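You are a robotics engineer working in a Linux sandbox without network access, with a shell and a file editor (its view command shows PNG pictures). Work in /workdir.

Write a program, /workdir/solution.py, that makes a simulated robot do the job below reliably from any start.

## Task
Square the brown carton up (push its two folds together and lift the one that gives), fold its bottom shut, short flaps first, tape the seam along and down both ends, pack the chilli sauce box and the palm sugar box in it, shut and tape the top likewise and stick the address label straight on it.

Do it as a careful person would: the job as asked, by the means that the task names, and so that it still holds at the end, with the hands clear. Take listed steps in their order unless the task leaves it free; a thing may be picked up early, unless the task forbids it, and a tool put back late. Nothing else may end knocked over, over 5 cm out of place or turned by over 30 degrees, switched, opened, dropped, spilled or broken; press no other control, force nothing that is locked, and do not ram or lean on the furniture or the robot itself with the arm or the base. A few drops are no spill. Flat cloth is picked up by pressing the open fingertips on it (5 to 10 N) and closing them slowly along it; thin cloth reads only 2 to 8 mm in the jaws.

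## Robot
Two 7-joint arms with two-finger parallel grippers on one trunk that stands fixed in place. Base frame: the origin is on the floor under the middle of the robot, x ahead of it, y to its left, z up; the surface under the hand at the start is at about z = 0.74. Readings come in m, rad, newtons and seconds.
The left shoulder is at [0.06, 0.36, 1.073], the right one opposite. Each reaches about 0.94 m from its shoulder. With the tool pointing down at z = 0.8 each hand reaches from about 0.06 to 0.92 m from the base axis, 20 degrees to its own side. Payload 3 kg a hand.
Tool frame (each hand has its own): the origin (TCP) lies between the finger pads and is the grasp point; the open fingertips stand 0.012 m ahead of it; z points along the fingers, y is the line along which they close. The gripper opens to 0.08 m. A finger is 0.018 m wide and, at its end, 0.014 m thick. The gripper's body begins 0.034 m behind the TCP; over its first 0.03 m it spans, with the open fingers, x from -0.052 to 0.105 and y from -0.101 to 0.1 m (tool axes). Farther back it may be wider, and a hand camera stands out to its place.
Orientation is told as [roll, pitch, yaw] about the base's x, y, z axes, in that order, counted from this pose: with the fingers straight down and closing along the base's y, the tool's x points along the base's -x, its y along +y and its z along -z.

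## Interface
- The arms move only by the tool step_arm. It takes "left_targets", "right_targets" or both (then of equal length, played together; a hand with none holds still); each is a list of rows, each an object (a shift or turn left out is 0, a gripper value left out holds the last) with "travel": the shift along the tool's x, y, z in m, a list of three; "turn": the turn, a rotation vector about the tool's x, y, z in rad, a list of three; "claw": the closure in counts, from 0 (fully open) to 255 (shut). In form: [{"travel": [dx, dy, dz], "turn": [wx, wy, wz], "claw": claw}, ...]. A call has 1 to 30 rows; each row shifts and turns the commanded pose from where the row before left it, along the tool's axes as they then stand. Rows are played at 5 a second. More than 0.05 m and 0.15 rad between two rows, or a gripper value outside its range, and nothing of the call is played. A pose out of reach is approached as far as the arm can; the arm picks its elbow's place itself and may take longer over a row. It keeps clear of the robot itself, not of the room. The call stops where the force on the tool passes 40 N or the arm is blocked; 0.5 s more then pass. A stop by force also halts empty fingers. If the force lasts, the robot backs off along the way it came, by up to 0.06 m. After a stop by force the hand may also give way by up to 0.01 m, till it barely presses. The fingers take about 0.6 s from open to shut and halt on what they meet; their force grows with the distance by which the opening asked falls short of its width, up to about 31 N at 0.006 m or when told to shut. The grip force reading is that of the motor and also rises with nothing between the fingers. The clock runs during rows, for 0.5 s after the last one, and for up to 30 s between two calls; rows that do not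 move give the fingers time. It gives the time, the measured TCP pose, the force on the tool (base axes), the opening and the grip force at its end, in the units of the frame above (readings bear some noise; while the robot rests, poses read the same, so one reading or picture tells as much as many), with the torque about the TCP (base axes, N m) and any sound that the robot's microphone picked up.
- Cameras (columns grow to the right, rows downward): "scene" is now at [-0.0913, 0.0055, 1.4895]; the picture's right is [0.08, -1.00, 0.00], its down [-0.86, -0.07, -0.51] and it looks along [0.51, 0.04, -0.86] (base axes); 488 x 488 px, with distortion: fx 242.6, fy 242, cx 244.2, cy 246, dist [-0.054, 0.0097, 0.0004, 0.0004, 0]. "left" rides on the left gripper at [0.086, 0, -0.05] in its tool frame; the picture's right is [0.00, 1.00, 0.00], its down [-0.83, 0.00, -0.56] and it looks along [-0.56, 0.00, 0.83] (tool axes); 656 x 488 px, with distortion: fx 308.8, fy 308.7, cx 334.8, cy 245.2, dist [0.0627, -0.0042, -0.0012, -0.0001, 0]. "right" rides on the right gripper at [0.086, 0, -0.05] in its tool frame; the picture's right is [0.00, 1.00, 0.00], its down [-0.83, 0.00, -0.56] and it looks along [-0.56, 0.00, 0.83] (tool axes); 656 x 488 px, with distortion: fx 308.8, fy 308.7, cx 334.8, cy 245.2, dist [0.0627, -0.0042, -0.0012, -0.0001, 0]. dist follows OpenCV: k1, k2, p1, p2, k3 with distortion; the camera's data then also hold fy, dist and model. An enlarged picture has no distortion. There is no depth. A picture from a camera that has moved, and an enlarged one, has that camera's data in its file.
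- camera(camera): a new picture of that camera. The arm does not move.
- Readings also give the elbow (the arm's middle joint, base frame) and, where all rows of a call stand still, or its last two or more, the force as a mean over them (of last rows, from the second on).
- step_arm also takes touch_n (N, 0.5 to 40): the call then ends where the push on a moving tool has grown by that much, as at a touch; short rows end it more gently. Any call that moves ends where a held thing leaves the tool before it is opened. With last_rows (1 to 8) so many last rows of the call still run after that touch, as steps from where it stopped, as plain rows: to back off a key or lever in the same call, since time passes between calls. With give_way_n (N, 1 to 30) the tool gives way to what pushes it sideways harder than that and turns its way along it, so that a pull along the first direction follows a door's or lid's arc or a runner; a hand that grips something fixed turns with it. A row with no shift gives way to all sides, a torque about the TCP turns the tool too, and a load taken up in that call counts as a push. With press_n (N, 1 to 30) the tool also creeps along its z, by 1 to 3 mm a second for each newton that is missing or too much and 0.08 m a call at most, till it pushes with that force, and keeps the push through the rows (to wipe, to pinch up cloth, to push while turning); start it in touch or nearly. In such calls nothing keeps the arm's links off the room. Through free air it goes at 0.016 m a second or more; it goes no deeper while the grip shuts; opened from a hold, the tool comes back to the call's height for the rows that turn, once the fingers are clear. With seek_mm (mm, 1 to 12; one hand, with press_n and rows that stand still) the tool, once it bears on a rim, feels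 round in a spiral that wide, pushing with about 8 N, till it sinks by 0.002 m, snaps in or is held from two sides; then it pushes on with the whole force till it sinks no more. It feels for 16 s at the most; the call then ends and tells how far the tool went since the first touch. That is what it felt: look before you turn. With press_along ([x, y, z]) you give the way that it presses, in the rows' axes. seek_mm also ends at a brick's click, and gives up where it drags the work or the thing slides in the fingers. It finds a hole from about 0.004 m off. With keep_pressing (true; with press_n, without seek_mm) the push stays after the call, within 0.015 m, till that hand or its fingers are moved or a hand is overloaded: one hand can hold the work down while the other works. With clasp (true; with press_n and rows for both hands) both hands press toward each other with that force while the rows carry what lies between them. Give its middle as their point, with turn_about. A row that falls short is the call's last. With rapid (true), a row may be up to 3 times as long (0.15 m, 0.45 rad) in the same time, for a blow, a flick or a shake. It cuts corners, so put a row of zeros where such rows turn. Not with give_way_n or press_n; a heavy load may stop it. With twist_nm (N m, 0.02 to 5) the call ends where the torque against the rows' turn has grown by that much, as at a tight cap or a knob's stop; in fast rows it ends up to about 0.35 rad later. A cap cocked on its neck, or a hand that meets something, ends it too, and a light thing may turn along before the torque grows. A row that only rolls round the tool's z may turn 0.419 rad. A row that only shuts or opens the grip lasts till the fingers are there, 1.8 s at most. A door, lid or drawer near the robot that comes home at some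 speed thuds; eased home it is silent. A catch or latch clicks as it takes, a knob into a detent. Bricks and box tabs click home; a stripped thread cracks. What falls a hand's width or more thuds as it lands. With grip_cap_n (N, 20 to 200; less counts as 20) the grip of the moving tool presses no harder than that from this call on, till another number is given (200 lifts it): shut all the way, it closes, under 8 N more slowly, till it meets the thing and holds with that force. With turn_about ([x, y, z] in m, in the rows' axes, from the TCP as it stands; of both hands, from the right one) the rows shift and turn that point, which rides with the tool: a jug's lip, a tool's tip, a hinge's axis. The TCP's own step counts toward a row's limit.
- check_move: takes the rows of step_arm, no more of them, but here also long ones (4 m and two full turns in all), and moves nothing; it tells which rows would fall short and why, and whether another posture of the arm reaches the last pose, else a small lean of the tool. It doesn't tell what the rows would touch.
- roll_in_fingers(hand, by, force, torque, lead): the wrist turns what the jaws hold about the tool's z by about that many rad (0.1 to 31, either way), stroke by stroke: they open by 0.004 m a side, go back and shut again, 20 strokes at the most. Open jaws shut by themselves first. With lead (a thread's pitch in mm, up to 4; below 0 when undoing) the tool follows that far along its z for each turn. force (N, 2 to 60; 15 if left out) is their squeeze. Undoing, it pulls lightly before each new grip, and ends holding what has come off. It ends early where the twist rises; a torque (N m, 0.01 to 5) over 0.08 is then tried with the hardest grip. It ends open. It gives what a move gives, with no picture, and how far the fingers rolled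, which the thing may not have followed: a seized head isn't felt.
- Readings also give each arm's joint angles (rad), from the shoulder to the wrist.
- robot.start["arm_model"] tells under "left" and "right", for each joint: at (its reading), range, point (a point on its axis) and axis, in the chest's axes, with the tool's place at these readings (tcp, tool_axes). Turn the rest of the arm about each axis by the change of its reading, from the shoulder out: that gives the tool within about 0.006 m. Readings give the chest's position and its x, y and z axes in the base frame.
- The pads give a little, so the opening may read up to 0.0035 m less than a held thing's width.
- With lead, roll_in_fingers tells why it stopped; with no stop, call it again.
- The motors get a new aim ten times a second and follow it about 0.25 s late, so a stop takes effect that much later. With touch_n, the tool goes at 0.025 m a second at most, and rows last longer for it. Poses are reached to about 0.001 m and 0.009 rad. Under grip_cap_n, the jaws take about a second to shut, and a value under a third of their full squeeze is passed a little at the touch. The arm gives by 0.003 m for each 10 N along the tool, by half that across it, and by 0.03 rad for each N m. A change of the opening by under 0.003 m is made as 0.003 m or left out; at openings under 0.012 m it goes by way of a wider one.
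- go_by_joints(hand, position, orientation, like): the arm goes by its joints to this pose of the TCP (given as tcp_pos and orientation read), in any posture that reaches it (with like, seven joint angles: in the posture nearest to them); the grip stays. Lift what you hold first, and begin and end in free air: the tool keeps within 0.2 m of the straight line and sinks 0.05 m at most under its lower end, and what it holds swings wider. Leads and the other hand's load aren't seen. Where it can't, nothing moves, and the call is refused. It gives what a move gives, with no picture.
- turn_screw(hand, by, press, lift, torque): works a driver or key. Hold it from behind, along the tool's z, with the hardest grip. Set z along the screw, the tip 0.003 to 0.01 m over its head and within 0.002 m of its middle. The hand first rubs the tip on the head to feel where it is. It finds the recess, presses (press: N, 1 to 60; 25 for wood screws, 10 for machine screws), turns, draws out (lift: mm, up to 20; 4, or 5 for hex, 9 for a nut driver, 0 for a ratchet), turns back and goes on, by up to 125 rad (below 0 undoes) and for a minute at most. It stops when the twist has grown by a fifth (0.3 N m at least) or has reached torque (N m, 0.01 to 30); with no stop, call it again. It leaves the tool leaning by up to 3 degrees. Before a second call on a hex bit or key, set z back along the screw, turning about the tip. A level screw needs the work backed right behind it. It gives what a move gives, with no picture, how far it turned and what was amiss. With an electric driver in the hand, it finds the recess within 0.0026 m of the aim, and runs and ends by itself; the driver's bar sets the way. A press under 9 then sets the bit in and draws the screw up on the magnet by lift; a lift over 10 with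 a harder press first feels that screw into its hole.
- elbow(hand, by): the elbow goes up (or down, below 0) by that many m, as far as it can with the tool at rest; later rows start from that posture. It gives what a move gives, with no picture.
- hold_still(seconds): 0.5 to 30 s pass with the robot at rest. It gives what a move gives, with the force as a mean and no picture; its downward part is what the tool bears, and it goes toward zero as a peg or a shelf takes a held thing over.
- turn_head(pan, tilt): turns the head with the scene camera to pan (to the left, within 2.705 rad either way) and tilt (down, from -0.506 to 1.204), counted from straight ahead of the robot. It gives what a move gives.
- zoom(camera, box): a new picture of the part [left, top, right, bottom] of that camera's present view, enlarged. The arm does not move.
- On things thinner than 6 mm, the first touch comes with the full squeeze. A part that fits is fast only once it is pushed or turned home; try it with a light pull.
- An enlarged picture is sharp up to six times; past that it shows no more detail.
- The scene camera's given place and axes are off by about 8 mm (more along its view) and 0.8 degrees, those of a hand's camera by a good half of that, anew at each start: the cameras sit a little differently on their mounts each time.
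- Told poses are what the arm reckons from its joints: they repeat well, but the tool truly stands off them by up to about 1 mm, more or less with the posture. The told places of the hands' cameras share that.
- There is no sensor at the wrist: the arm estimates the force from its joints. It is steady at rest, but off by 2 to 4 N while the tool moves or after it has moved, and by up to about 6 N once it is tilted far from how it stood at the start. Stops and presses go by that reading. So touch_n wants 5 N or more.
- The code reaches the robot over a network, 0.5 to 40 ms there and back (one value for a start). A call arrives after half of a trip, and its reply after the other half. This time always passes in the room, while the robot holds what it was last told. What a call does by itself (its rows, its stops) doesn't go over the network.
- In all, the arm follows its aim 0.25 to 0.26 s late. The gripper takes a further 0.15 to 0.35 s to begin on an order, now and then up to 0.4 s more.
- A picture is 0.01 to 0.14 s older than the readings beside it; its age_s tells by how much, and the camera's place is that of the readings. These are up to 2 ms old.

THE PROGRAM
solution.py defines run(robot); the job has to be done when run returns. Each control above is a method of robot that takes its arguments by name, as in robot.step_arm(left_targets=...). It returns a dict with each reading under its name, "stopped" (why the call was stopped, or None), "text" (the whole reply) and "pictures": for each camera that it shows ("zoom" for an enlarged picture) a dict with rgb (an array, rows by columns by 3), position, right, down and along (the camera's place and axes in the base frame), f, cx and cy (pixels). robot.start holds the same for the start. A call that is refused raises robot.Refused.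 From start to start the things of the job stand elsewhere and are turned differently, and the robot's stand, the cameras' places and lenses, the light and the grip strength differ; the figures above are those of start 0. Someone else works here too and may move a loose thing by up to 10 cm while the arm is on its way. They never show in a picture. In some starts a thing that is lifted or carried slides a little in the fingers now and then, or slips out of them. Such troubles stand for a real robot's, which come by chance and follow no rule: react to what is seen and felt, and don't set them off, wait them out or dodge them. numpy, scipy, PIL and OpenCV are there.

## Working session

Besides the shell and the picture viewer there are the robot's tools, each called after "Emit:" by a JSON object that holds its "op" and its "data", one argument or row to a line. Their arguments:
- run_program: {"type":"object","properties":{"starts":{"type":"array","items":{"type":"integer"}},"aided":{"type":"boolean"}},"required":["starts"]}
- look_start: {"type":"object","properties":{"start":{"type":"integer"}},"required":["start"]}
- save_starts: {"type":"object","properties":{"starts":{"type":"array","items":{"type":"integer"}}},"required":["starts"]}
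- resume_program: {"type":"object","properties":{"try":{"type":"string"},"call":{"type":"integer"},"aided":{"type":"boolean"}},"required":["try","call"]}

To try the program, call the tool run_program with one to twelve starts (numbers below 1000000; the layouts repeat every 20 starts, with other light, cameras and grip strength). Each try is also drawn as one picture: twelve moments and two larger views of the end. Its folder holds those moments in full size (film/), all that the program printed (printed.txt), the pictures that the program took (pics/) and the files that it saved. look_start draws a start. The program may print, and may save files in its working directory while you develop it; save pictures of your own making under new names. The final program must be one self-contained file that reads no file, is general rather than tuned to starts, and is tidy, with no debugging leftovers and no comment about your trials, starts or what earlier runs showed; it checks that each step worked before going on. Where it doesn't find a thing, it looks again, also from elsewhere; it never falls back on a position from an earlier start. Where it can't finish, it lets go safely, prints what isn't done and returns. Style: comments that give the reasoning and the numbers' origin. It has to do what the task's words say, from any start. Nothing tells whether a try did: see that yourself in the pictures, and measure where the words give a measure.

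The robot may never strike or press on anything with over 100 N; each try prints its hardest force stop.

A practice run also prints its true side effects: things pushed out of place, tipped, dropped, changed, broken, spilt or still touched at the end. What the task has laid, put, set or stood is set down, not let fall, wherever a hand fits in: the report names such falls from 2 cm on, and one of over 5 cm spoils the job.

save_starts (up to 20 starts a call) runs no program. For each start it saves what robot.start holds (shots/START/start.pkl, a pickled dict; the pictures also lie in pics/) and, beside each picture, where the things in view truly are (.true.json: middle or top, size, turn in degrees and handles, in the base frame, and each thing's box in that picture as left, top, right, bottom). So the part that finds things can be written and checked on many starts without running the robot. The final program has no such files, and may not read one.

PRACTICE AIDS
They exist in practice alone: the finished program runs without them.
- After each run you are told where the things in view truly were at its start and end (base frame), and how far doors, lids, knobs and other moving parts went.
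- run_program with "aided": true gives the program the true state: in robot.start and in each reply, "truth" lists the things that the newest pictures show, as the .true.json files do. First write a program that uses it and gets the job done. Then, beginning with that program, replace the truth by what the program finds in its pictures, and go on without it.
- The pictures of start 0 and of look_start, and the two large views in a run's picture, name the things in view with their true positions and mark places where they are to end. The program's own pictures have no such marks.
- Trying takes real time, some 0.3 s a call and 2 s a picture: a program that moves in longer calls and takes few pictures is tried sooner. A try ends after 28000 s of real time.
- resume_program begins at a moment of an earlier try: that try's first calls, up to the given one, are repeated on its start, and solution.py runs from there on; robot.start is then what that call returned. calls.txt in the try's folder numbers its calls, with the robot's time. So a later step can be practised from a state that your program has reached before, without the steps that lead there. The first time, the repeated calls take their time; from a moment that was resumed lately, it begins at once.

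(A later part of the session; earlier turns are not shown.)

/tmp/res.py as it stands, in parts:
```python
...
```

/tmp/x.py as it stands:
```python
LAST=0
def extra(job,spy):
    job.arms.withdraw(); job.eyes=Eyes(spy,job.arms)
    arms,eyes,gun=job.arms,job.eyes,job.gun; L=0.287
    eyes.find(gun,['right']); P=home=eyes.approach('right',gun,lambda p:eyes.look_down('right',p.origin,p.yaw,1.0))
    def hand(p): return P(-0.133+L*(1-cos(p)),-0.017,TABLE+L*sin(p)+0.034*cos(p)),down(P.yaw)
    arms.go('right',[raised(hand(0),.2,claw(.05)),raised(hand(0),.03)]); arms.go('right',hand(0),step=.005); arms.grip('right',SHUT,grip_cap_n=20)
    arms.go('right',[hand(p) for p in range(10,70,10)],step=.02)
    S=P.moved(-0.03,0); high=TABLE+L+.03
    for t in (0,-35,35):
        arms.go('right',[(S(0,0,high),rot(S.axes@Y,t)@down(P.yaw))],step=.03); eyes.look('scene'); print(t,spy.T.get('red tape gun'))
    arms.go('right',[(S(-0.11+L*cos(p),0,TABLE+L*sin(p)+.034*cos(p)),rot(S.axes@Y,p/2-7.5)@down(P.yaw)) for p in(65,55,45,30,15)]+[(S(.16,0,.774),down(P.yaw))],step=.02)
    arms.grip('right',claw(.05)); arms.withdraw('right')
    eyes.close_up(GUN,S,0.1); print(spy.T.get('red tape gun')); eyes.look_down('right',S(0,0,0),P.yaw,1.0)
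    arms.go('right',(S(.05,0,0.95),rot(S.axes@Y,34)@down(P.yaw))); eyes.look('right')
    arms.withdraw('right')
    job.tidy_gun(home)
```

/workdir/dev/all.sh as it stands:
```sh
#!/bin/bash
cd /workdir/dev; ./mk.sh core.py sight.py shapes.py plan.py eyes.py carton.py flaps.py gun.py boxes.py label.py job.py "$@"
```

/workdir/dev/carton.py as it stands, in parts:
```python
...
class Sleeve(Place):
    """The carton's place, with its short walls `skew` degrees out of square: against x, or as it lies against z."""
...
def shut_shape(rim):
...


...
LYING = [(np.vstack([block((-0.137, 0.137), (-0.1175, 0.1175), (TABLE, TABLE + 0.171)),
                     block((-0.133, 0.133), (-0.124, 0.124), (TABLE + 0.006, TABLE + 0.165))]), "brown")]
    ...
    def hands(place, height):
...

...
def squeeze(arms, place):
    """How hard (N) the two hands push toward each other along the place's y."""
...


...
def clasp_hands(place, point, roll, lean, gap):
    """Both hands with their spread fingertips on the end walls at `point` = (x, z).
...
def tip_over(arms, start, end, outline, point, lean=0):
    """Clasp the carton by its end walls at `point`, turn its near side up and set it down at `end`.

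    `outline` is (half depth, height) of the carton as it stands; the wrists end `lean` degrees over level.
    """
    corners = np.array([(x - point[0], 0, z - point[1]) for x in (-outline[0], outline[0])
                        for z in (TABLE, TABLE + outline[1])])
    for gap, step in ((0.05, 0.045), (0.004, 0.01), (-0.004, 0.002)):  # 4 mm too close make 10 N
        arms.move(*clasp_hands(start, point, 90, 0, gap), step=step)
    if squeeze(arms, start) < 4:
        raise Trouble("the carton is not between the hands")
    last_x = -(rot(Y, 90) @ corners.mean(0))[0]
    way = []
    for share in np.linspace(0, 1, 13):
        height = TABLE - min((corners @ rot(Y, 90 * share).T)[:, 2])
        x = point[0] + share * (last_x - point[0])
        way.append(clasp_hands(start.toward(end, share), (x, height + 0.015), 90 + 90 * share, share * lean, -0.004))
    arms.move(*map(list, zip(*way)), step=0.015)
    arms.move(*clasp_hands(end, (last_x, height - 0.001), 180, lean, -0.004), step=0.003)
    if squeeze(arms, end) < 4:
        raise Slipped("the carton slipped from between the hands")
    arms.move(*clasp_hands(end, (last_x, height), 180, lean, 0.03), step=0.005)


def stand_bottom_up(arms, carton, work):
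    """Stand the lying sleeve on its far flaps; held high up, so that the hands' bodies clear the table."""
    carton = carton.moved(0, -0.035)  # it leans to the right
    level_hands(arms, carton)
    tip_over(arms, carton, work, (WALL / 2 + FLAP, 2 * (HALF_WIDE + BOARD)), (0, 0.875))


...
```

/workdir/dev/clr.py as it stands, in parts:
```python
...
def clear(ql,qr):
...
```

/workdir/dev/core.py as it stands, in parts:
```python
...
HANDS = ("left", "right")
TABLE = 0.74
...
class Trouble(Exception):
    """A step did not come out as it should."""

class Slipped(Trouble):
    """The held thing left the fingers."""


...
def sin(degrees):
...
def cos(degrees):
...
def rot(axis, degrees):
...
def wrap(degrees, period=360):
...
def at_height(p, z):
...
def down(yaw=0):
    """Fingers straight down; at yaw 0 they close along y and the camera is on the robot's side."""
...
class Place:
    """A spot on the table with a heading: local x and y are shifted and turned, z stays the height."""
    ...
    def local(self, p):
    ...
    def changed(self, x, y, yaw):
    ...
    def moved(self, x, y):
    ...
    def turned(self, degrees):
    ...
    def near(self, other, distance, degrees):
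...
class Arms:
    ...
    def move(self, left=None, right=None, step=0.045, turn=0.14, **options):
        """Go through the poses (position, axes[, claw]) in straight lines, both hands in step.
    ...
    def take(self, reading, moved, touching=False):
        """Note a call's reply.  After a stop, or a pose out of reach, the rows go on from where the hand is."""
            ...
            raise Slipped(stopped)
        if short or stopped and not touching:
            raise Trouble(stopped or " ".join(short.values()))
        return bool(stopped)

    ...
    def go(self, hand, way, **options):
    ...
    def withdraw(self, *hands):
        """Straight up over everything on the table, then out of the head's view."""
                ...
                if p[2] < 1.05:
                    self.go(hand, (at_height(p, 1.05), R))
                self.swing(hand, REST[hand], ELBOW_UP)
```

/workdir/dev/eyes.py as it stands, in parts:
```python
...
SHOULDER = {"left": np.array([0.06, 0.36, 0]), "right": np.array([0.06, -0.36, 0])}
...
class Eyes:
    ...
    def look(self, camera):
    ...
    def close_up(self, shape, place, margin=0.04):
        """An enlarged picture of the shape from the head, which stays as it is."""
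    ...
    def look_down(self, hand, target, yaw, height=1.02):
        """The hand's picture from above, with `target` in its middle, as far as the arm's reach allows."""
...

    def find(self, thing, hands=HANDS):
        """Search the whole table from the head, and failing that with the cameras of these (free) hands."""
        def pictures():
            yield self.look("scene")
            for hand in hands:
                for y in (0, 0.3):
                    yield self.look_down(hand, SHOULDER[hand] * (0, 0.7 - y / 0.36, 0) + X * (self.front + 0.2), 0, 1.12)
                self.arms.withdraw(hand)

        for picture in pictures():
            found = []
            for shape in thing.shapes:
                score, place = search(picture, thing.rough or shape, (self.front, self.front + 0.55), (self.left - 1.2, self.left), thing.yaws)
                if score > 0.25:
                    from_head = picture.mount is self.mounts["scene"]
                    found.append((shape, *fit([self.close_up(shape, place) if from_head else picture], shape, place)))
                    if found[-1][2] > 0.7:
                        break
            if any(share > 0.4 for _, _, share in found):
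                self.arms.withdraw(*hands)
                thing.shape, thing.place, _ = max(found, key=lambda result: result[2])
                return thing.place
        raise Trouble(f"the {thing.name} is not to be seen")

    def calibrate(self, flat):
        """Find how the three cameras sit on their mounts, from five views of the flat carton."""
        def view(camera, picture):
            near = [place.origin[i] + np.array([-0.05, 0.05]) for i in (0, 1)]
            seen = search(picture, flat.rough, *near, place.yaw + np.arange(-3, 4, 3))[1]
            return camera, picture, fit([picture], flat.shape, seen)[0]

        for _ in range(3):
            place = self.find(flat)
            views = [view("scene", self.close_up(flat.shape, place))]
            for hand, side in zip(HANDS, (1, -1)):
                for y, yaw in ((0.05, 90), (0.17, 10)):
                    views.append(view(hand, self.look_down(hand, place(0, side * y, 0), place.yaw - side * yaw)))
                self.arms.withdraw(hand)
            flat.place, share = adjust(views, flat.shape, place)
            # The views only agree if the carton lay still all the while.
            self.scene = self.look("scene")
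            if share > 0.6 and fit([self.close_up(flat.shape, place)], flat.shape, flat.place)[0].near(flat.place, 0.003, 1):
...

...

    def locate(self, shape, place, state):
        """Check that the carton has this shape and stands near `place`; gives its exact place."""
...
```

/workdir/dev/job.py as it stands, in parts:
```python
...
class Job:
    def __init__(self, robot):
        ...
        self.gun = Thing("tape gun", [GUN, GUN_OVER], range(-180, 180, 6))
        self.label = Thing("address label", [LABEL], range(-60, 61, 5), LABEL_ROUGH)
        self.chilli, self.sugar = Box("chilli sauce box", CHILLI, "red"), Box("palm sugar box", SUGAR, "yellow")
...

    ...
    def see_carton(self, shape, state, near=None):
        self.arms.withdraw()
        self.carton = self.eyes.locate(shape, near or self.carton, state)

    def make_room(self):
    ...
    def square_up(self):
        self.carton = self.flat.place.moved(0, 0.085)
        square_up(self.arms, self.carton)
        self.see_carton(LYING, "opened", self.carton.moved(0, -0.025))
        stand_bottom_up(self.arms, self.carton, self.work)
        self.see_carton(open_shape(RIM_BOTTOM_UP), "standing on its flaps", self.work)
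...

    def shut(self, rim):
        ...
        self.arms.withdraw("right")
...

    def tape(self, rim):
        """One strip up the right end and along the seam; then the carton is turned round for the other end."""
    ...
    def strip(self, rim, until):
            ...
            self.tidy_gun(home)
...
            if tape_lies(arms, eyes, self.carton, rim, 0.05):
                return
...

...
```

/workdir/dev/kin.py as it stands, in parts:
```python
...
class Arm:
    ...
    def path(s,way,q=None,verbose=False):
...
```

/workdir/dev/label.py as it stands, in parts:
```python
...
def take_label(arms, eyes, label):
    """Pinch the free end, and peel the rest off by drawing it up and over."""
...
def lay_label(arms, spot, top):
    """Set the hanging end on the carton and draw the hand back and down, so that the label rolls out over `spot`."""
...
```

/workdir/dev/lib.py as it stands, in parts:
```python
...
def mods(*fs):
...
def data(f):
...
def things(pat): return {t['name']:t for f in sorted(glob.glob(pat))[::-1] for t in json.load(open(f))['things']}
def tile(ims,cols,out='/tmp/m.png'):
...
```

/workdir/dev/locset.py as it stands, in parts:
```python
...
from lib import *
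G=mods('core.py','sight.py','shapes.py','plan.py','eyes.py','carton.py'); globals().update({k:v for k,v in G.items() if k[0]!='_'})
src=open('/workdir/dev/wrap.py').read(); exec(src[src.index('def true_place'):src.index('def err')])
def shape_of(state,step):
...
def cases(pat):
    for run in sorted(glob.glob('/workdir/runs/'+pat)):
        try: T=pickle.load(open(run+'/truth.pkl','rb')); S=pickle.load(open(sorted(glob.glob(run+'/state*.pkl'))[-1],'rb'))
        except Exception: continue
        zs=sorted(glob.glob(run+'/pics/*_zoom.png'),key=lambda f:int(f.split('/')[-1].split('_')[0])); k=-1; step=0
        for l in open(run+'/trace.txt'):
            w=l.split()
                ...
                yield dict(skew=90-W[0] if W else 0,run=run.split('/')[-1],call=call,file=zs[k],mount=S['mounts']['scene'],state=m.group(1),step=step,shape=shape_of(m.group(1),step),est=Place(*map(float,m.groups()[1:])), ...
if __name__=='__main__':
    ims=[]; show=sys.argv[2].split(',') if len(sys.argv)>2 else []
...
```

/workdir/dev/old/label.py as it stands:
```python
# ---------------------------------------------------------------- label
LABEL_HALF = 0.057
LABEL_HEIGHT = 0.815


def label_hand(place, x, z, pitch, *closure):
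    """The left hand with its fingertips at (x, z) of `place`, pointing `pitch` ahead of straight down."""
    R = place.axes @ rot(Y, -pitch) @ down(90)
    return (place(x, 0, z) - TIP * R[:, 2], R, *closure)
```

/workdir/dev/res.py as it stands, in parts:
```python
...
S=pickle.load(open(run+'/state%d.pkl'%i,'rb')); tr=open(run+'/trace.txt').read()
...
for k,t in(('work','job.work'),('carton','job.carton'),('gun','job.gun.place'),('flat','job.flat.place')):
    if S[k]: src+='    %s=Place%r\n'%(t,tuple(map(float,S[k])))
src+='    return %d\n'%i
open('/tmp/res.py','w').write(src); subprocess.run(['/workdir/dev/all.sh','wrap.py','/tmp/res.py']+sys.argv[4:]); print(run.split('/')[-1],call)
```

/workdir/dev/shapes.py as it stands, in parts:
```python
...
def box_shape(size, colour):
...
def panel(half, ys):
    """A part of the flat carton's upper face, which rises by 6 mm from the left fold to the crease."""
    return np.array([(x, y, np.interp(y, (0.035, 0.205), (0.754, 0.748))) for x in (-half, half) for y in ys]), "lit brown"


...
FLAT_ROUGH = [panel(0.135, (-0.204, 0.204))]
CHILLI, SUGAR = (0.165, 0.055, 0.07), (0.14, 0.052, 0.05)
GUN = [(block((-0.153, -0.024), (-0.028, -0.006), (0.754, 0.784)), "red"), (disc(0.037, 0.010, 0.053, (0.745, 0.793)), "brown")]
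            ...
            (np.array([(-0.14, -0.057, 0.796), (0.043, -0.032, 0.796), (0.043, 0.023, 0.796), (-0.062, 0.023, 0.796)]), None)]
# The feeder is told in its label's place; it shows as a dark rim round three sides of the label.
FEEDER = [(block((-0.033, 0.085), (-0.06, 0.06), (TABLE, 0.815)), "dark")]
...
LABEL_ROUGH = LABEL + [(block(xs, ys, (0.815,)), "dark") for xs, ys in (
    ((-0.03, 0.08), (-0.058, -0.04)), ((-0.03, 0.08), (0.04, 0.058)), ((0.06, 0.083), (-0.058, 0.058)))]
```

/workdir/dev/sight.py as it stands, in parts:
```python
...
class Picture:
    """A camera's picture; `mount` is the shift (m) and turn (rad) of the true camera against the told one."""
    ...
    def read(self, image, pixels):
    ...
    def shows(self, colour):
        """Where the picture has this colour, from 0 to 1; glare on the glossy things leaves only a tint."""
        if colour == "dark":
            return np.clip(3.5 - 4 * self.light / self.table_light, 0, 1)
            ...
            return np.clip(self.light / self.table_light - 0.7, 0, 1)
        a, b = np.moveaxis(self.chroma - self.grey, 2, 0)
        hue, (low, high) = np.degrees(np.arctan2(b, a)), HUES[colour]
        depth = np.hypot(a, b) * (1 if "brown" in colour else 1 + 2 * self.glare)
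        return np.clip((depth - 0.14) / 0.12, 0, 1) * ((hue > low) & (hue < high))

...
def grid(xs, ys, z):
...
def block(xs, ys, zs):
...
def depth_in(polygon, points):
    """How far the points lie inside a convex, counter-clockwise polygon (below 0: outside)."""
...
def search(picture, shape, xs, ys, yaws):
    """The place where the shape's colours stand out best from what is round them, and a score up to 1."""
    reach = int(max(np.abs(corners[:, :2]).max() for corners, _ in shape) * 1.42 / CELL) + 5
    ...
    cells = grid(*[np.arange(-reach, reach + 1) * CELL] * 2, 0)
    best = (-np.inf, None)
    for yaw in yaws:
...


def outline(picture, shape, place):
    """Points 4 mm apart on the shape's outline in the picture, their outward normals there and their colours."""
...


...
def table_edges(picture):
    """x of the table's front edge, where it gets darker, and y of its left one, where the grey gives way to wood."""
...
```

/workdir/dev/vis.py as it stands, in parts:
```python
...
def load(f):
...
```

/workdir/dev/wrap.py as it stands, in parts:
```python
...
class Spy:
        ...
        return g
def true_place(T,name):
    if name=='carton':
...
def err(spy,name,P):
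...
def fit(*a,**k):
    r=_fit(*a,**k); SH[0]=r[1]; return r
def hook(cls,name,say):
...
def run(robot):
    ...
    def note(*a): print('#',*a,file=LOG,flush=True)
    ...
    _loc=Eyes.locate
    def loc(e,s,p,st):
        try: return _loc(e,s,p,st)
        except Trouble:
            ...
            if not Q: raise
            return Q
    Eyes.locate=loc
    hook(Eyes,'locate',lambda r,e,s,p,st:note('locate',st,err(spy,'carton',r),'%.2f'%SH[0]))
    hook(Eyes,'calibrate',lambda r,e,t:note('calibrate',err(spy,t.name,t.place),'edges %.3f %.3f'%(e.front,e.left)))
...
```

```bash
cd /workdir/dev; python3 - <<'E'
import pickle
W=pickle.load(open('works.pkl','rb'))
C={k:tuple(tuple(map(float,p)) for p in W[k]) for k in (0,6,7,11,12,15,17,19)}
open('/tmp/x.py','w').write('''LAST=0
def extra(job,spy):
    global label_hand
    arms=job.arms; arms.withdraw(); lh=label_hand
    lo=np.array([-9,-1.73,-9,0.1,-2.86,-0.58,-3.65]); hi=np.array([9,1.73,9,3.04,2.86,3.12,2.08]); M=[]
    tk=arms.take
    def take(r,*a):
        q=np.array(r['left_joint angles']); M.append(q); return tk(r,*a)
    arms.take=take
    class E:
        def approach(s,h,t,l): return t
    def rep():
        Q=np.array(M); m=np.minimum(Q-lo,hi-Q); i=np.unravel_index(m.argmin(),m.shape); M.clear()
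        return '%%.2f q%%d %%s'%%(m.min(),i[1]+1,np.round(Q[i[0]],1))
    for k,(l,w) in %r.items():
        o=[k]
        try:
            M.clear(); label_hand=lambda p,x,z,*a:lh(p,x,z+0.04,*a); take_label(arms,E(),Place(*l)); o.append(rep()); label_hand=lh
            spot=Place(*w).changed(0,-0.08*(l[1]-w[1]<0.22),0).moved(0.045,0).turned(-90); lay_label(arms,spot,0.85); o.append(rep()); 
            arms.go('left',(spot(0.045,0,0.88),spot.axes@down())); o.append(rep())
        except Trouble as e: o.append(str(e)[60:150])
        print(*o); arms.withdraw()
'''%C)
E
./all.sh wrap.py /tmp/x.py
```

```text
1462 /workdir/solution.py
```

Emit:
{"op": "run_program", "data": {
  "starts": [10],
  "aided": true
}}

```text
start 10: the program ran to its end; ended at 251 s after 92 calls; force stops 0; side effects: none; picture: runs/089_start10/film.png
truly, at the start (base frame, m): brown carton middle [0.605, -0.245, 0.742], turned -90.0 degrees; chilli sauce box middle [0.55, -0.04, 0.775], turned 2.0 degrees; brown carton inside top [0.56, -0.245, 0.828], turned -90.0 degrees; palm sugar box middle [0.616, 0.131, 0.765], turned -1.0 degrees; address label middle [0.725, 0.005, 0.815], turned -90.0 degrees; brown carton back bottom flap middle [0.511, -0.415, 0.752], turned to 0.0 degrees (shut 90.0, open 0.0); brown carton back wall middle [0.605, -0.415, 0.752], turned to 178.0 degrees (shut 90.0, open 0.0); brown carton front bottom flap middle [0.511, -0.245, 0.742], turned to 0.0 degrees (shut 90.0, open 0.0); label feeder middle [0.751, 0.005, 0.777], turned -90.0 degrees; brown carton left bottom flap middle [0.515, -0.21, 0.749], turned to 0.0 degrees (shut 90.0, open 0.0); brown carton left wall middle [0.605, -0.21, 0.749], turned to 2.0 degrees (shut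 90.0, open 0.0); brown carton back top flap middle [0.699, -0.415, 0.752], turned to 0.0 degrees (shut 90.0, open 0.0); brown carton front top flap middle [0.699, -0.245, 0.742], turned to 0.0 degrees (shut 90.0, open 0.0); brown carton left top flap middle [0.695, -0.21, 0.749], turned to 0.0 degrees (shut 90.0, open 0.0)
truly, at the end (base frame, m): brown carton middle [0.605, -0.245, 0.742], turned -90.0 degrees; chilli sauce box middle [0.55, -0.04, 0.775], turned 2.0 degrees; brown carton inside top [0.56, -0.245, 0.828], turned -90.0 degrees; palm sugar box middle [0.616, 0.131, 0.765], turned -1.0 degrees; address label middle [0.725, 0.005, 0.815], turned -90.0 degrees; brown carton left bottom flap middle [0.515, -0.21, 0.749], turned to 0.0 degrees (shut 90.0, open 0.0); brown carton front bottom flap middle [0.511, -0.245, 0.742], turned to 0.0 degrees (shut 90.0, open 0.0); brown carton left wall middle [0.605, -0.21, 0.749], turned to 2.0 degrees (shut 90.0, open 0.0); brown carton back bottom flap middle [0.511, -0.415, 0.752], turned to 0.0 degrees (shut 90.0, open 0.0); brown carton back wall middle [0.605, -0.415, 0.752], turned to 178.0 degrees (shut 90.0, open 0.0); brown carton left top flap middle [0.695, -0.21, 0.749], turned to 0.0 degrees (shut 90.0, open 0.0); brown carton front top flap middle [0.699, -0.245, 0.742], turned to 0.0 degrees (shut 90.0, open 0.0); brown carton back top flap middle [0.699, -0.415, 0.752], turned to 0.0 degrees (shut 90.0, open 0.0); red tape gun middle [0.624, -0.671, 0.769], turned 10.0 degrees; label feeder middle [0.751, 0.005, 0.777], turned -90.0 degrees
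truly, parts that move: brown carton back bottom flap turns from 90 (shut) to 0 (open) degrees: 0 at the start, 0 to 0 on the way, 0 at the end; brown carton back wall turns from 90 (shut) to 0 (open) degrees: 178 at the start, 178 to 178 on the way, 178 at the end; brown carton front bottom flap turns from 90 (shut) to 0 (open) degrees: 0 at the start, 0 to 0 on the way, 0 at the end; brown carton left bottom flap turns from 90 (shut) to 0 (open) degrees: 0 at the start, 0 to 0 on the way, 0 at the end; brown carton left wall turns from 90 (shut) to 0 (open) degrees: 2 at the start, 2 to 2 on the way, 2 at the end; brown carton back top flap turns from 90 (shut) to 0 (open) degrees: 0 at the start, 0 to 0 on the way, 0 at the end; brown carton front top flap turns from 90 (shut) to 0 (open) degrees: 0 at the start, 0 to 0 on the way, 0 at the end; brown carton left top flap turns from 90 (shut) to 0 (open) degrees: 0 at the start, 0 to 0 on the way, 0 at the end
0 0.45 q5 [-1.2  0.9  1.2  2.4 -2.4  0.4 -0.2] 0.64 q4 [-0.8  0.9  1.2  2.4 -1.4  0.3 -1.4] 0.87 q2 [-0.   0.9  1.   1.8 -0.9  1.   0. ]
6 0.32 q6 [-0.7  0.4  0.6  2.1 -1.9 -0.3 -0.3] 0.70 q2 [-0.4  1.   1.   1.9 -1.   0.3 -1.7] 0.70 q2 [ 0.3  1.   0.6  1.1 -0.6  1.2 -0.3]
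7 0.27 q6 [-1.4  0.4  1.1  2.3 -2.2 -0.3 -0.3] 0.67 q4 [-0.8  0.9  1.2  2.4 -1.1  0.2 -1.7] 0.98 q2 [ 0.   0.7  0.8  1.8 -0.6  0.9 -0.2]
11 0.67 q2 [ 0.1  1.1  0.9  0.8 -0.9  1.4 -0.6] 0.50 q2 [-0.4  1.2  1.2  1.8 -1.3  0.5 -1.5] 0.55 q2 [ 0.3  1.2  0.9  1.  -0.9  1.3 -0.2]
12 0.49 q5 [-0.8  0.8  1.2  2.3 -2.4  0.5  0.2] 0.73 q2 [-0.4  1.   1.1  2.1 -1.5  0.3 -1.1] 0.75 q2 [ 0.2  1.   1.   1.5 -0.9  1.1  0. ]
15 0.56 q2 [ 0.1  1.2  1.   0.7 -1.   1.4 -0.9] 0.46 q2 [-0.4  1.3  1.2  1.9 -1.5  0.5 -1.4] 0.52 q2 [ 0.2  1.2  1.1  1.2 -1.   1.3 -0.1]
17 0.88 q2 [-0.3  0.9  1.2  1.6 -1.   1.3 -0.2] 0.49 q2 [-0.2  1.2  1.2  1.8 -1.6  0.6 -1.1] 0.41 q2 [ 0.5  1.3  1.1  0.8 -1.1  1.4 -0. ]
TROUBLE call 92 left hand out of reach, approached as far as the arm can: row 4 (row 4: the arm is stretched; short by 0.022 m and 0.0 rad) [('extra', 1460), ('withdraw', 220), ('go', 198), ('move', 165), ('take', 1446), ('take', 180)]
```

```bash
cd /workdir/dev; python3 - <<'E'
s=open('sight.py').read()
a=s.index('    best = (-np.inf, None)'); b=s.index('def outline')
s=s[:a]+'''    scores = np.zeros((len(yaws), len(xs) - 2 * reach, len(ys) - 2 * reach))
    for score, yaw in zip(scores, yaws):
        for foot, solid in solids:
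            depth = depth_in(foot[:, :2], (cells @ rot(Z, yaw))[..., :2])
            inside, ring = depth > 0.001, (depth < -0.004) & (depth > -0.016)
            score += cv2.matchTemplate(solid, np.float32(inside / inside.sum() - ring / ring.sum()), cv2.TM_CCORR) / len(solids)
    best = scores.max(0)
    peaks = np.argwhere((best == ndimage.maximum_filter(best, 35)) & (best > 0.15))
    return [Place(xs[i + reach], ys[j + reach], yaws[scores[:, i, j].argmax()])
            for i, j in sorted(peaks, key=lambda peak: -best[tuple(peak)])[:4]]


'''+s[b:]
s=s.replace('"""The place where the shape\'s colours stand out best from what is round them, and a score up to 1."""','"""Up to four places, the best first, where the shape\'s colours stand out from what is round them."""')
a=s.index('        if colour == "dark":'); b=s.index('        hue, (low, high)')
s=s[:a]+'''        a, b = np.moveaxis(self.chroma - self.grey, 2, 0)
        if colour == "white":
            return np.clip(0.5 + np.log(self.light / self.table_light) / 2, 0, 1) * np.clip(2 - np.hypot(a, b) / 0.2, 0, 1)
'''+s[b:]
open('sight.py','w').write(s)
s=open('shapes.py').read()
a=s.index('# The feeder is told')
s=s[:a]+'''# The feeder is told in its label's place.
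FEEDER = [(block((-0.033, 0.085), (-0.06, 0.06), (TABLE, 0.815)), None)]
LABEL = [(block((-0.057, 0.057), (-0.038, 0.038), (0.815,)), "white")]
'''
open('shapes.py','w').write(s)
E
cat > findset.py <<'E'
import sys,re; sys.path.insert(0,'/workdir/dev')
from lib import *
G=mods('core.py','sight.py','shapes.py'); globals().update({k:v for k,v in G.items() if k[0]!='_'})
src=open('/workdir/dev/wrap.py').read(); exec(src[src.index('def true_place'):src.index('def err')])
TH={'flat carton':(FLAT_ROUGH,range(-90,90,4)),'tape gun':(GUN,range(-180,180,6)),'address label':(LABEL,range(-60,61,5)),'chilli sauce box':(box_shape(CHILLI,'red'),range(-90,90,5)),'palm sugar box':(box_shape(SUGAR,'yellow'),range(-90,90,5))}
def one(a):
    f,T,names=a; pic=Picture(data(f),np.zeros(6)); front,left=table_edges(pic); o=[]
    for n in names:
        Q=true_place(T,n)
        if not Q: o.append('?'); continue
        r=[i for i,P in enumerate(search(pic,TH[n][0],(front,front+.55),(left-1.2,left),TH[n][1])) if np.linalg.norm(P.origin-Q.origin)<0.022 and abs(wrap(P.yaw-Q.yaw,180))<8]
        o.append(str(r[0]) if r else 'X')
    return f.split('/')[3]+'/'+f.split('/')[-1][:3]+':'+''.join(o)
if __name__=='__main__':
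    names=[n for n in TH if len(sys.argv)<3 or sys.argv[2] in n]; jobs=[]
    for run in sorted(glob.glob('/workdir/runs/'+sys.argv[1])):
        try: T=pickle.load(open(run+'/truth.pkl','rb'))
        except Exception: continue
        zs=sorted(glob.glob(run+'/pics/*_scene.png'))[1:]; calls=[]
        for l in open(run+'/trace.txt'):
            w=l.split()
            if l.startswith('# STEP 1'): break
            if len(w)>1 and w[1]=='camera' and w[-1]=='scene': calls.append(int(w[0]))
        for k in {0,len(calls)-1}: jobs.append((zs[k],T[calls[k]][1],names))
    from multiprocessing import Pool
    print(*Pool(2).map(one,jobs))
E
python3 findset.py '088*'; ls -d ../runs/07[3-6]*; ls ../runs/076_start100; ls ../shots | wc -l; ls ../shots/0 ../shots/0/pics
```

```text
088_start204/006:XXX0X 088_start204/107:0XXXX 088_start210/007:XXX0X 088_start210/114:XXXXX 088_start217/007:XX000 088_start217/086:XX000 088_start219/006:00000 088_start219/081:00000
../runs/073_start21
../runs/074_start21
../runs/075_start21
../runs/076_start100
../runs/076_start104
../runs/076_start106
../runs/076_start110
../runs/076_start117
../runs/076_start119
calls.txt
film
film.png
pics
printed.txt
solution.py
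20
../shots/0:
pics
start.pkl

../shots/0/pics:
000_left.json
000_left.png
000_left.true.json
000_right.json
000_right.png
000_right.true.json
000_scene.json
000_scene.png
000_scene.true.json
```

```bash
cd /workdir/dev; cat > /tmp/a.py <<'E'
import sys; sys.path.insert(0,'/workdir/dev')
from findset import *
ims=[]
for f in ('088_start204/pics/006','088_start210/pics/007','088_start217/pics/007'):
    d=data('/workdir/runs/'+f+'_scene.png'); pic=Picture(d,np.zeros(6)); front,left=table_edges(pic); print(front,left); ims.append(d['rgb'])
    for n in list(TH)[:3]: print(n,search(pic,TH[n][0],(front,front+.55),(left-1.2,left),TH[n][1]))
tile(ims,3)
E
rm -f /tmp/m.png; python3 /tmp/a.py; ls ../runs/088_start204/pics | head -20 | tr '\n' ' '; head -12 ../runs/088_start204/trace.txt | cut -c1-70
```

```text
0.40600000000000025 0.366
flat carton [(0.5860, -0.2140, 2.0 deg), (0.5020, -0.8340, -90.0 deg), (0.7020, -0.8340, -62.0 deg), (0.8780, 0.3620, -78.0 deg)]
tape gun [(0.6100, -0.5460, 12.0 deg), (0.4580, -0.6180, -162.0 deg), (0.5140, -0.0340, -138.0 deg), (0.6060, -0.0300, -78.0 deg)]
address label [(0.6980, 0.1100, 0.0 deg), (0.8100, -0.2020, -40.0 deg), (0.8020, -0.3700, -15.0 deg), (0.9220, -0.1260, -15.0 deg)]
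0.39600000000000024 0.256
flat carton [(0.5800, -0.3360, 2.0 deg), (0.4080, -0.9440, 6.0 deg), (0.9280, 0.2520, -10.0 deg), (0.9400, -0.4360, -22.0 deg)]
tape gun [(0.6000, -0.6720, 12.0 deg), (0.4440, -0.7400, -168.0 deg), (0.4760, -0.1480, -84.0 deg), (0.6200, -0.1440, -102.0 deg)]
address label [(0.6960, -0.0040, 0.0 deg), (0.8160, -0.3200, -50.0 deg), (0.5520, -0.0960, -5.0 deg), (0.8040, -0.4920, -15.0 deg)]
0.3520000000000002 0.266
flat carton [(0.5640, -0.3140, 14.0 deg), (0.4440, -0.9340, -78.0 deg), (0.8920, 0.2620, -6.0 deg), (0.3520, 0.2580, -82.0 deg)]
tape gun [(0.5520, -0.6340, -6.0 deg), (0.3760, -0.6420, 168.0 deg), (0.4360, -0.0060, -84.0 deg), (0.4440, 0.1300, 96.0 deg)]
address label [(0.6240, 0.0060, 15.0 deg), (0.3640, 0.2060, 0.0 deg), (0.5080, 0.2060, 0.0 deg), (0.7480, -0.3060, -40.0 deg)]
000_left.json 000_left.png 000_right.json 000_right.png 000_scene.json 000_scene.png 006_scene.json 006_scene.png 007_scene.json 007_scene.png 008_zoom.json 008_zoom.png 010_left.json 010_left.png 012_left.json 012_left.png 015_zoom.json 015_zoom.png 017_left.json 017_left.png # STEP 0 make room for the carton call 0
1 1 step  withdraw:219 l[0.549 0.221 1.05 ] F[ 2. -1. -0.] w0.0799 q[ 
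2 3 go_b  withdraw:220 l[0.42 0.33 1.08] F[0. 0. 1.] w0.0799 q[ 0.1 -0
3 5 go_b  withdraw:220 r[ 0.451 -0.499  1.08 ] F[-1. -4.  1.] w0.0799 
4 6 turn  __init__:541 
5 camera  __init__:542 scene
6 camera find pictures:569 scene
7 zoom calibrate find:581 scene
8 7 step pictures look_down:563 l[0.435 0.252 1.12 ] F[-0.  0.  2.] w0
9 camera pictures look_down:564 left
10 9 step pictures look_down:563 l[ 0.435 -0.049  1.122] F[-2. -0. -0.
11 camera pictures look_down:564 left
```

View /tmp/m.png

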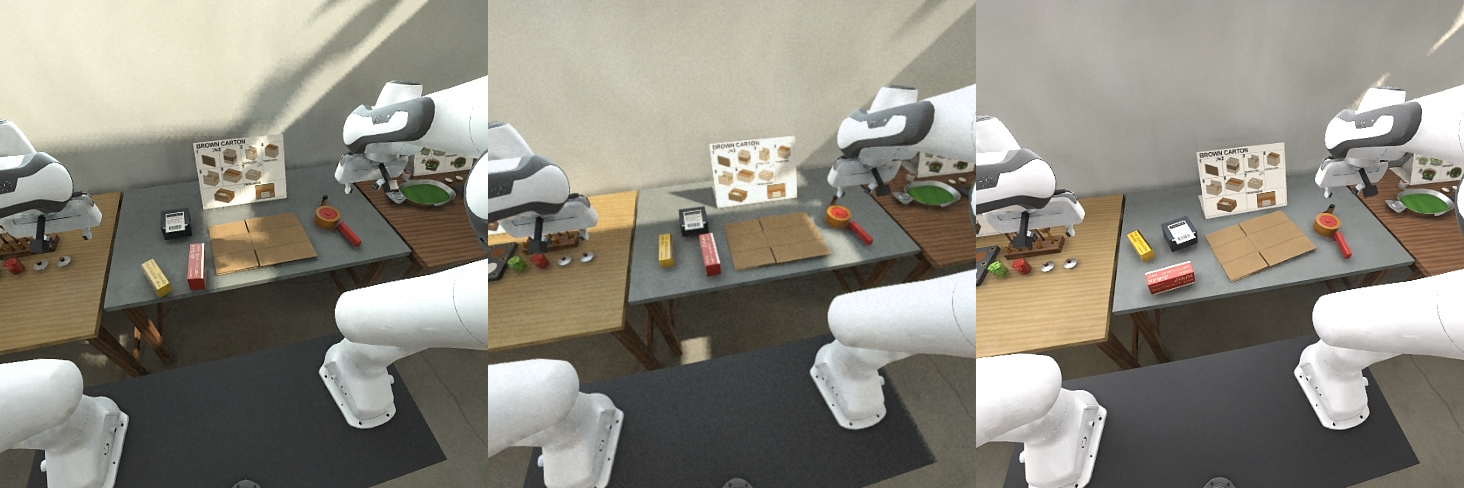

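```bash
cd /workdir/dev; sed -i 's/<0.022 and/<0.04 and/' findset.py; python3 - <<'E'
s=open('findset.py').read()
s=s.replace("    from multiprocessing","    if sys.argv[1]=='shots': jobs=[('/workdir/shots/%d/pics/000_scene.png'%i,things('/workdir/shots/%d/pics/*.true.json'%i),names) for i in range(20)]\n    from multiprocessing")
open('findset.py','w').write(s)

s=open('eyes.py').read()
a=s.index('    def find('); b=s.index('    def calibrate')
s=s[:a]+'''    def find(self, thing, hands=HANDS):
        """Look where the thing was last; else search the table from the head, and then with the cameras of these (free) hands."""
        def pictures():
            yield self.look("scene")
            for hand in hands:
                for y in (0, 0.3):
                    yield self.look_down(hand, SHOULDER[hand] * (0, 0.7 - y / 0.36, 0) + X * (self.front + 0.2), 0, 1.12)
                self.arms.withdraw(hand)

        def guesses():
            if thing.place:
                yield self.close_up(thing.shape, thing.place), thing.shape, thing.place
            for picture in pictures():
                table = (self.front, self.front + 0.5), (self.left - 1.15, self.left)
                found = [(rank, shape, place) for shape in thing.shapes
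                         for rank, place in enumerate(search(picture, thing.rough or shape, *table, thing.yaws))]
                for _, shape, place in sorted(found, key=lambda guess: guess[0]):
                    yield self.close_up(shape, place) if picture.mount is self.mounts["scene"] else picture, shape, place

        for picture, shape, place in guesses():
            place, share = fit([picture], shape, place)
            if share > 0.6:
                self.arms.withdraw(*hands)
                thing.shape, thing.place = shape, place
                return place
        raise Trouble(f"the {thing.name} is not to be seen")

'''+s[b:]
s=s.replace("place.yaw + np.arange(-3, 4, 3))[1]\n            return camera, picture, fit([picture], flat.shape, seen)[0]","place.yaw + np.arange(-3, 4, 3))\n            return camera, picture, fit([picture], flat.shape, (seen + [place])[0])[0]")
a=s.index('    def locate(')
s=s[:a]+'''    def locate(self, shape, place, state, in_view=1.0):
        """Check that the carton has this shape and stands near `place`; gives its exact place.

        `in_view` is the share of its outline that the left arm is sure to leave free.
        """
        picture = self.close_up(shape, place, 0.07)
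        shifts = sorted(grid(*[np.arange(-0.1, 0.11, 0.025)] * 2, 0).reshape(-1, 3).tolist(), key=np.linalg.norm)
        for shift in shifts:
            seen, share = fit([picture], shape, place.changed(*shift), (0.02, 0.012, 0.006, 0.004))
            if share > 0.7 * in_view:
                return seen
        raise Trouble(f"the carton is not {state}")
'''
open('eyes.py','w').write(s)

s=open('core.py').read()
s=s.replace('''class Slipped(Trouble):''','''class Short(Trouble):
    """A pose is out of the arm's reach."""


class Slipped(Trouble):''')
s=s.replace('''        if short or stopped and not touching:
            raise Trouble(stopped or " ".join(short.values()))
''','''        if stopped and not touching:
            raise Trouble(stopped)
        if short:
            raise Short(" ".join(short.values()))
''')
s=s.replace('''                    self.go(hand, (at_height(p, 1.05), R))
''','''                    with suppress(Short):
                        self.go(hand, (at_height(p, 1.05), R))
''')
open('core.py','w').write(s)

s=open('carton.py').read()
s=s.replace('''    for gap, step in ((0.05, 0.045), (0.004, 0.01), (-0.004, 0.002)):  # 4 mm too close make 10 N
        arms.move(*clasp_hands(start, point, 90, 0, gap), step=step)
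    if squeeze(arms, start) < 4:
''','''    # 4 mm too close make 10 N.  A leaning sleeve takes twice that to come square, and only once it is off the table.
    for gap, lift, step in ((0.05, 0, 0.045), (0.006, 0, 0.008), (-0.001, 0, 0.0015), (-0.004, 0.012, 0.0012)):
        arms.move(*clasp_hands(start, (point[0], point[1] + lift), 90, 0, gap), step=step)
    if squeeze(arms, start) < 4:
''')
s=s.replace("    carton = carton.moved(0, -0.035)  # it leans to the right\n","    carton = carton.moved(0, -0.1 * sin(carton.skew))  # where it will be once the hands have pushed it square\n")
open('carton.py','w').write(s)

s=open('job.py').read()
s=s.replace('[LABEL], range(-60, 61, 5), LABEL_ROUGH)','[LABEL], range(-60, 61, 5))')
s=s.replace('''        self.carton = self.eyes.locate(shape, near or self.carton, state)
''','''        self.carton = self.eyes.locate(shape, Sleeve(near) if near else self.carton, state)

    def see_held_carton(self, rim):
        self.carton = self.eyes.locate(shut_shape(rim), self.carton, "shut", in_view=0.6)
''')
s=s.replace('''        self.carton = self.flat.place.moved(0, 0.085)
        square_up(self.arms, self.carton)
        self.see_carton(LYING, "opened", self.carton.moved(0, -0.025))
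''','''        square_up(self.arms, self.flat.place.moved(0, 0.085))
        self.carton = Sleeve(self.flat.place.moved(0, 0.06), 17, lying=True)
        self.see_carton(LYING, "opened")
''')
s=s.replace('''        self.carton = self.eyes.locate(shut_shape(rim), self.carton, "shut")

    def tape''','''        self.see_held_carton(rim)

    def tape''').replace('''            self.carton = eyes.locate(shut_shape(rim), self.carton, "shut")
''','''            self.see_held_carton(rim)
''')
open('job.py','w').write(s)
s=open('wrap.py').read()
s=s.replace("def loc(e,s,p,st):\n        try: return _loc(e,s,p,st)","def loc(e,s,p,st,**k):\n        try: return _loc(e,s,p,st,**k)").replace("            return Q\n    Eyes.locate","            return Sleeve(Q,p.skew,p.lying)\n    Eyes.locate")
s=s.replace("lambda r,e,s,p,st:note('locate',st,err(spy,'carton',r),'%.2f'%SH[0])","lambda r,e,s,p,st,**k:note('locate',st,err(spy,'carton',r),'skew %.1f'%r.skew,'%.2f'%SH[0])")
open('wrap.py','w').write(s)
s=open('res.py').read()
s=s.replace("    if S[k]: src+='    %s=Place%r\\n'%(t,tuple(map(float,S[k])))","    if S[k]: src+='    %s=%s(Place%r)\\n'%(t,'Sleeve'*(k=='carton'),tuple(map(float,S[k])))")
open('res.py','w').write(s)
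E
python3 findset.py shots;  python3 findset.py '088*'; python3 - <<'E'
import sys,time; sys.path.insert(0,'/workdir/dev')
from locset import *
c=list(cases('088_start210'))[1]; pic=Picture(data(c['file']),c['mount']); t=time.time(); fit([pic],c['shape'],Sleeve(c['true']),(0.02,0.012,0.006,0.004)); print(time.time()-t)
E
```

```text
0/000:0X000 1/000:00000 2/000:0?000 3/000:0?000 4/000:00000 5/000:00000 6/000:0?000 7/000:00000 8/000:0X000 9/000:00000 10/000:0?000 11/000:0?000 12/000:00000 13/000:0?000 14/000:0?000 15/000:00000 16/000:00000 17/000:00000 18/000:00000 19/000:00000
088_start204/006:00000 088_start204/107:0000X 088_start210/007:00000 088_start210/114:00000 088_start217/007:00000 088_start217/086:00000 088_start219/006:00000 088_start219/081:00000
0.020247220993041992
```

```bash
cd /workdir/dev; python3 - <<'E'
s=open('eyes.py').read()
a=s.index('        picture = self.close_up(shape, place, 0.07)')
s=s[:a]+'''        for _ in range(3):
            picture = self.close_up(shape, place, 0.06)
            shifts = grid(*[np.arange(-0.09, 0.1, 0.03)] * 2, 0).reshape(-1, 3)
            seen, share = max((fit([picture], shape, place.changed(*shift), (0.02, 0.012, 0.006, 0.004)) for shift in shifts),
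                              key=lambda result: result[1] - 2 * np.linalg.norm(result[0].origin - place.origin))
            if share > 0.7 * in_view and seen.near(place, 0.04, 10):
                return seen
            place = seen
        raise Trouble(f"the carton is not {state}")
'''
open('eyes.py','w').write(s)
s=open('wrap.py').read()
s=s.replace("'skew %.1f'%r.skew,'%.2f'%SH[0])","'skew %.1f'%r.skew,'%.2f'%getattr(r,'share',0))").replace("SH[0]=r[1]; return r","SH[0]=r[0].share=r[1]; return r")
open('wrap.py','w').write(s)
E
cat > /tmp/a.py <<'E'
import sys,time; sys.path.insert(0,'/workdir/dev')
from locset import *
class E(Eyes):
    def __init__(s,p): s.p=p
    def close_up(s,*a): return s.p
rng=np.random.default_rng(0)
for c in list(cases('088*')):
    pic=Picture(data(c['file']),c['mount']); Q=c['true'] or c['est']; ly=c['state']=='opened'; o=[]; t=time.time()
    for d in (0.005,0.05,0.1):
        a=rng.uniform(0,6.3)
        try: P=E(pic).locate(c['shape'],Sleeve(Q.changed(d*np.cos(a),d*np.sin(a),rng.uniform(-1,1)*d*150),17*ly,ly),'',0.6 if c['state']=='shut' else 1); o.append('%4.0f %4.0f %4.1f |'%(*Q.local(P.origin)[:2]*1000,P.yaw-Q.yaw))
        except Trouble: o.append('FAIL |')
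    print(c['call'],c['state'][:10].ljust(10),*o,'%.1f'%(time.time()-t))
E
python3 /tmp/a.py; python3 - <<'E'
import sys; sys.path.insert(0,'/workdir/dev')
from findset import *
pic=Picture(data('/workdir/runs/088_start204/pics/107_scene.png'),np.zeros(6)); f,l=table_edges(pic); print(f,l,search(pic,TH['palm sugar box'][0],(f,f+.5),(l-1.15,l),range(-90,90,5)))
E
```

```text
120 opened        2   -2 -0.0 |    2   -2 -0.0 |    2   -2 -0.0 | 6.9
133 standing o    5   -3 -0.5 |    5   -3 -0.5 |    5   -3 -0.5 | 5.8
142 standing w    4   -2 -0.3 |    4   -2 -0.3 |    4   -2 -0.3 | 5.4
125 opened       -1    0  0.6 |   -1    0  0.6 |   -1    0  0.6 | 6.9
138 standing o    1   -1  0.3 |    1   -1  0.3 |    1   -1  0.3 | 6.1
147 standing w    1   -1  0.7 |    1   -1  0.7 |    1   -1  0.7 | 6.1
166 shut         -3   -1  0.8 |   -3   -1  0.8 |   -3   -1  0.8 | 6.6
197 shut         -2   -2  0.6 |   -2   -2  0.6 |   -2   -2  0.6 | 6.7
203 held shut    -2   -1  0.6 |   -2   -1  0.6 |   -2   -1  0.6 | 6.7
225 turned rou   -0   -1  0.4 |   -0   -1  0.4 |   -0   -1  0.4 | 6.2
259 shut         -1   -1  0.5 |   -1   -1  0.5 |   -1   -1  0.5 | 6.2
266 held shut    -1   -1  0.3 |   -1   -1  0.3 |   -1   -1  0.3 | 6.1
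286 upright      -3    1  0.0 |   -3    1  0.0 |   -3    1  0.0 | 5.2
295 upright wi   -2    1  0.0 |   -2    1  0.0 |   -2    1  0.0 | 5.1
313 upright wi   -2    1  0.2 |   -2    1  0.2 |   -2    1  0.2 | 5.6
330 upright wi   -2    1  0.1 |   -2    1  0.1 |   -2    1  0.1 | 5.8
349 shut         -3   -1  0.8 |   -3   -1  0.8 |   -3   -1  0.8 | 5.9
381 shut         -2   -1  0.5 |   -2   -1  0.5 |   -2   -1  0.5 | 6.4
388 held shut    -1   -0  0.4 |   -1   -0  0.4 |   -1   -0  0.4 | 6.7
410 turned rou   -1   -1  0.2 |   -1   -1  0.2 |   -1   -1  0.2 | 6.7
442 shut         -2   -1  0.9 |   -2   -1  0.9 |   -2   -1  0.9 | 6.2
449 held shut    -2   -1  1.2 |   -2   -1  1.2 |   -2   -1  1.2 | 6.8
461 clear of t   -1   -1  0.4 |   -1   -1  0.4 |   -1   -1  0.4 | 7.2
101 opened       -0    0  0.1 |   -0    0  0.1 |   -0    0  0.1 | 7.5
0.40200000000000025 0.258 [(0.5100, 0.2560, 60.0 deg)]
```

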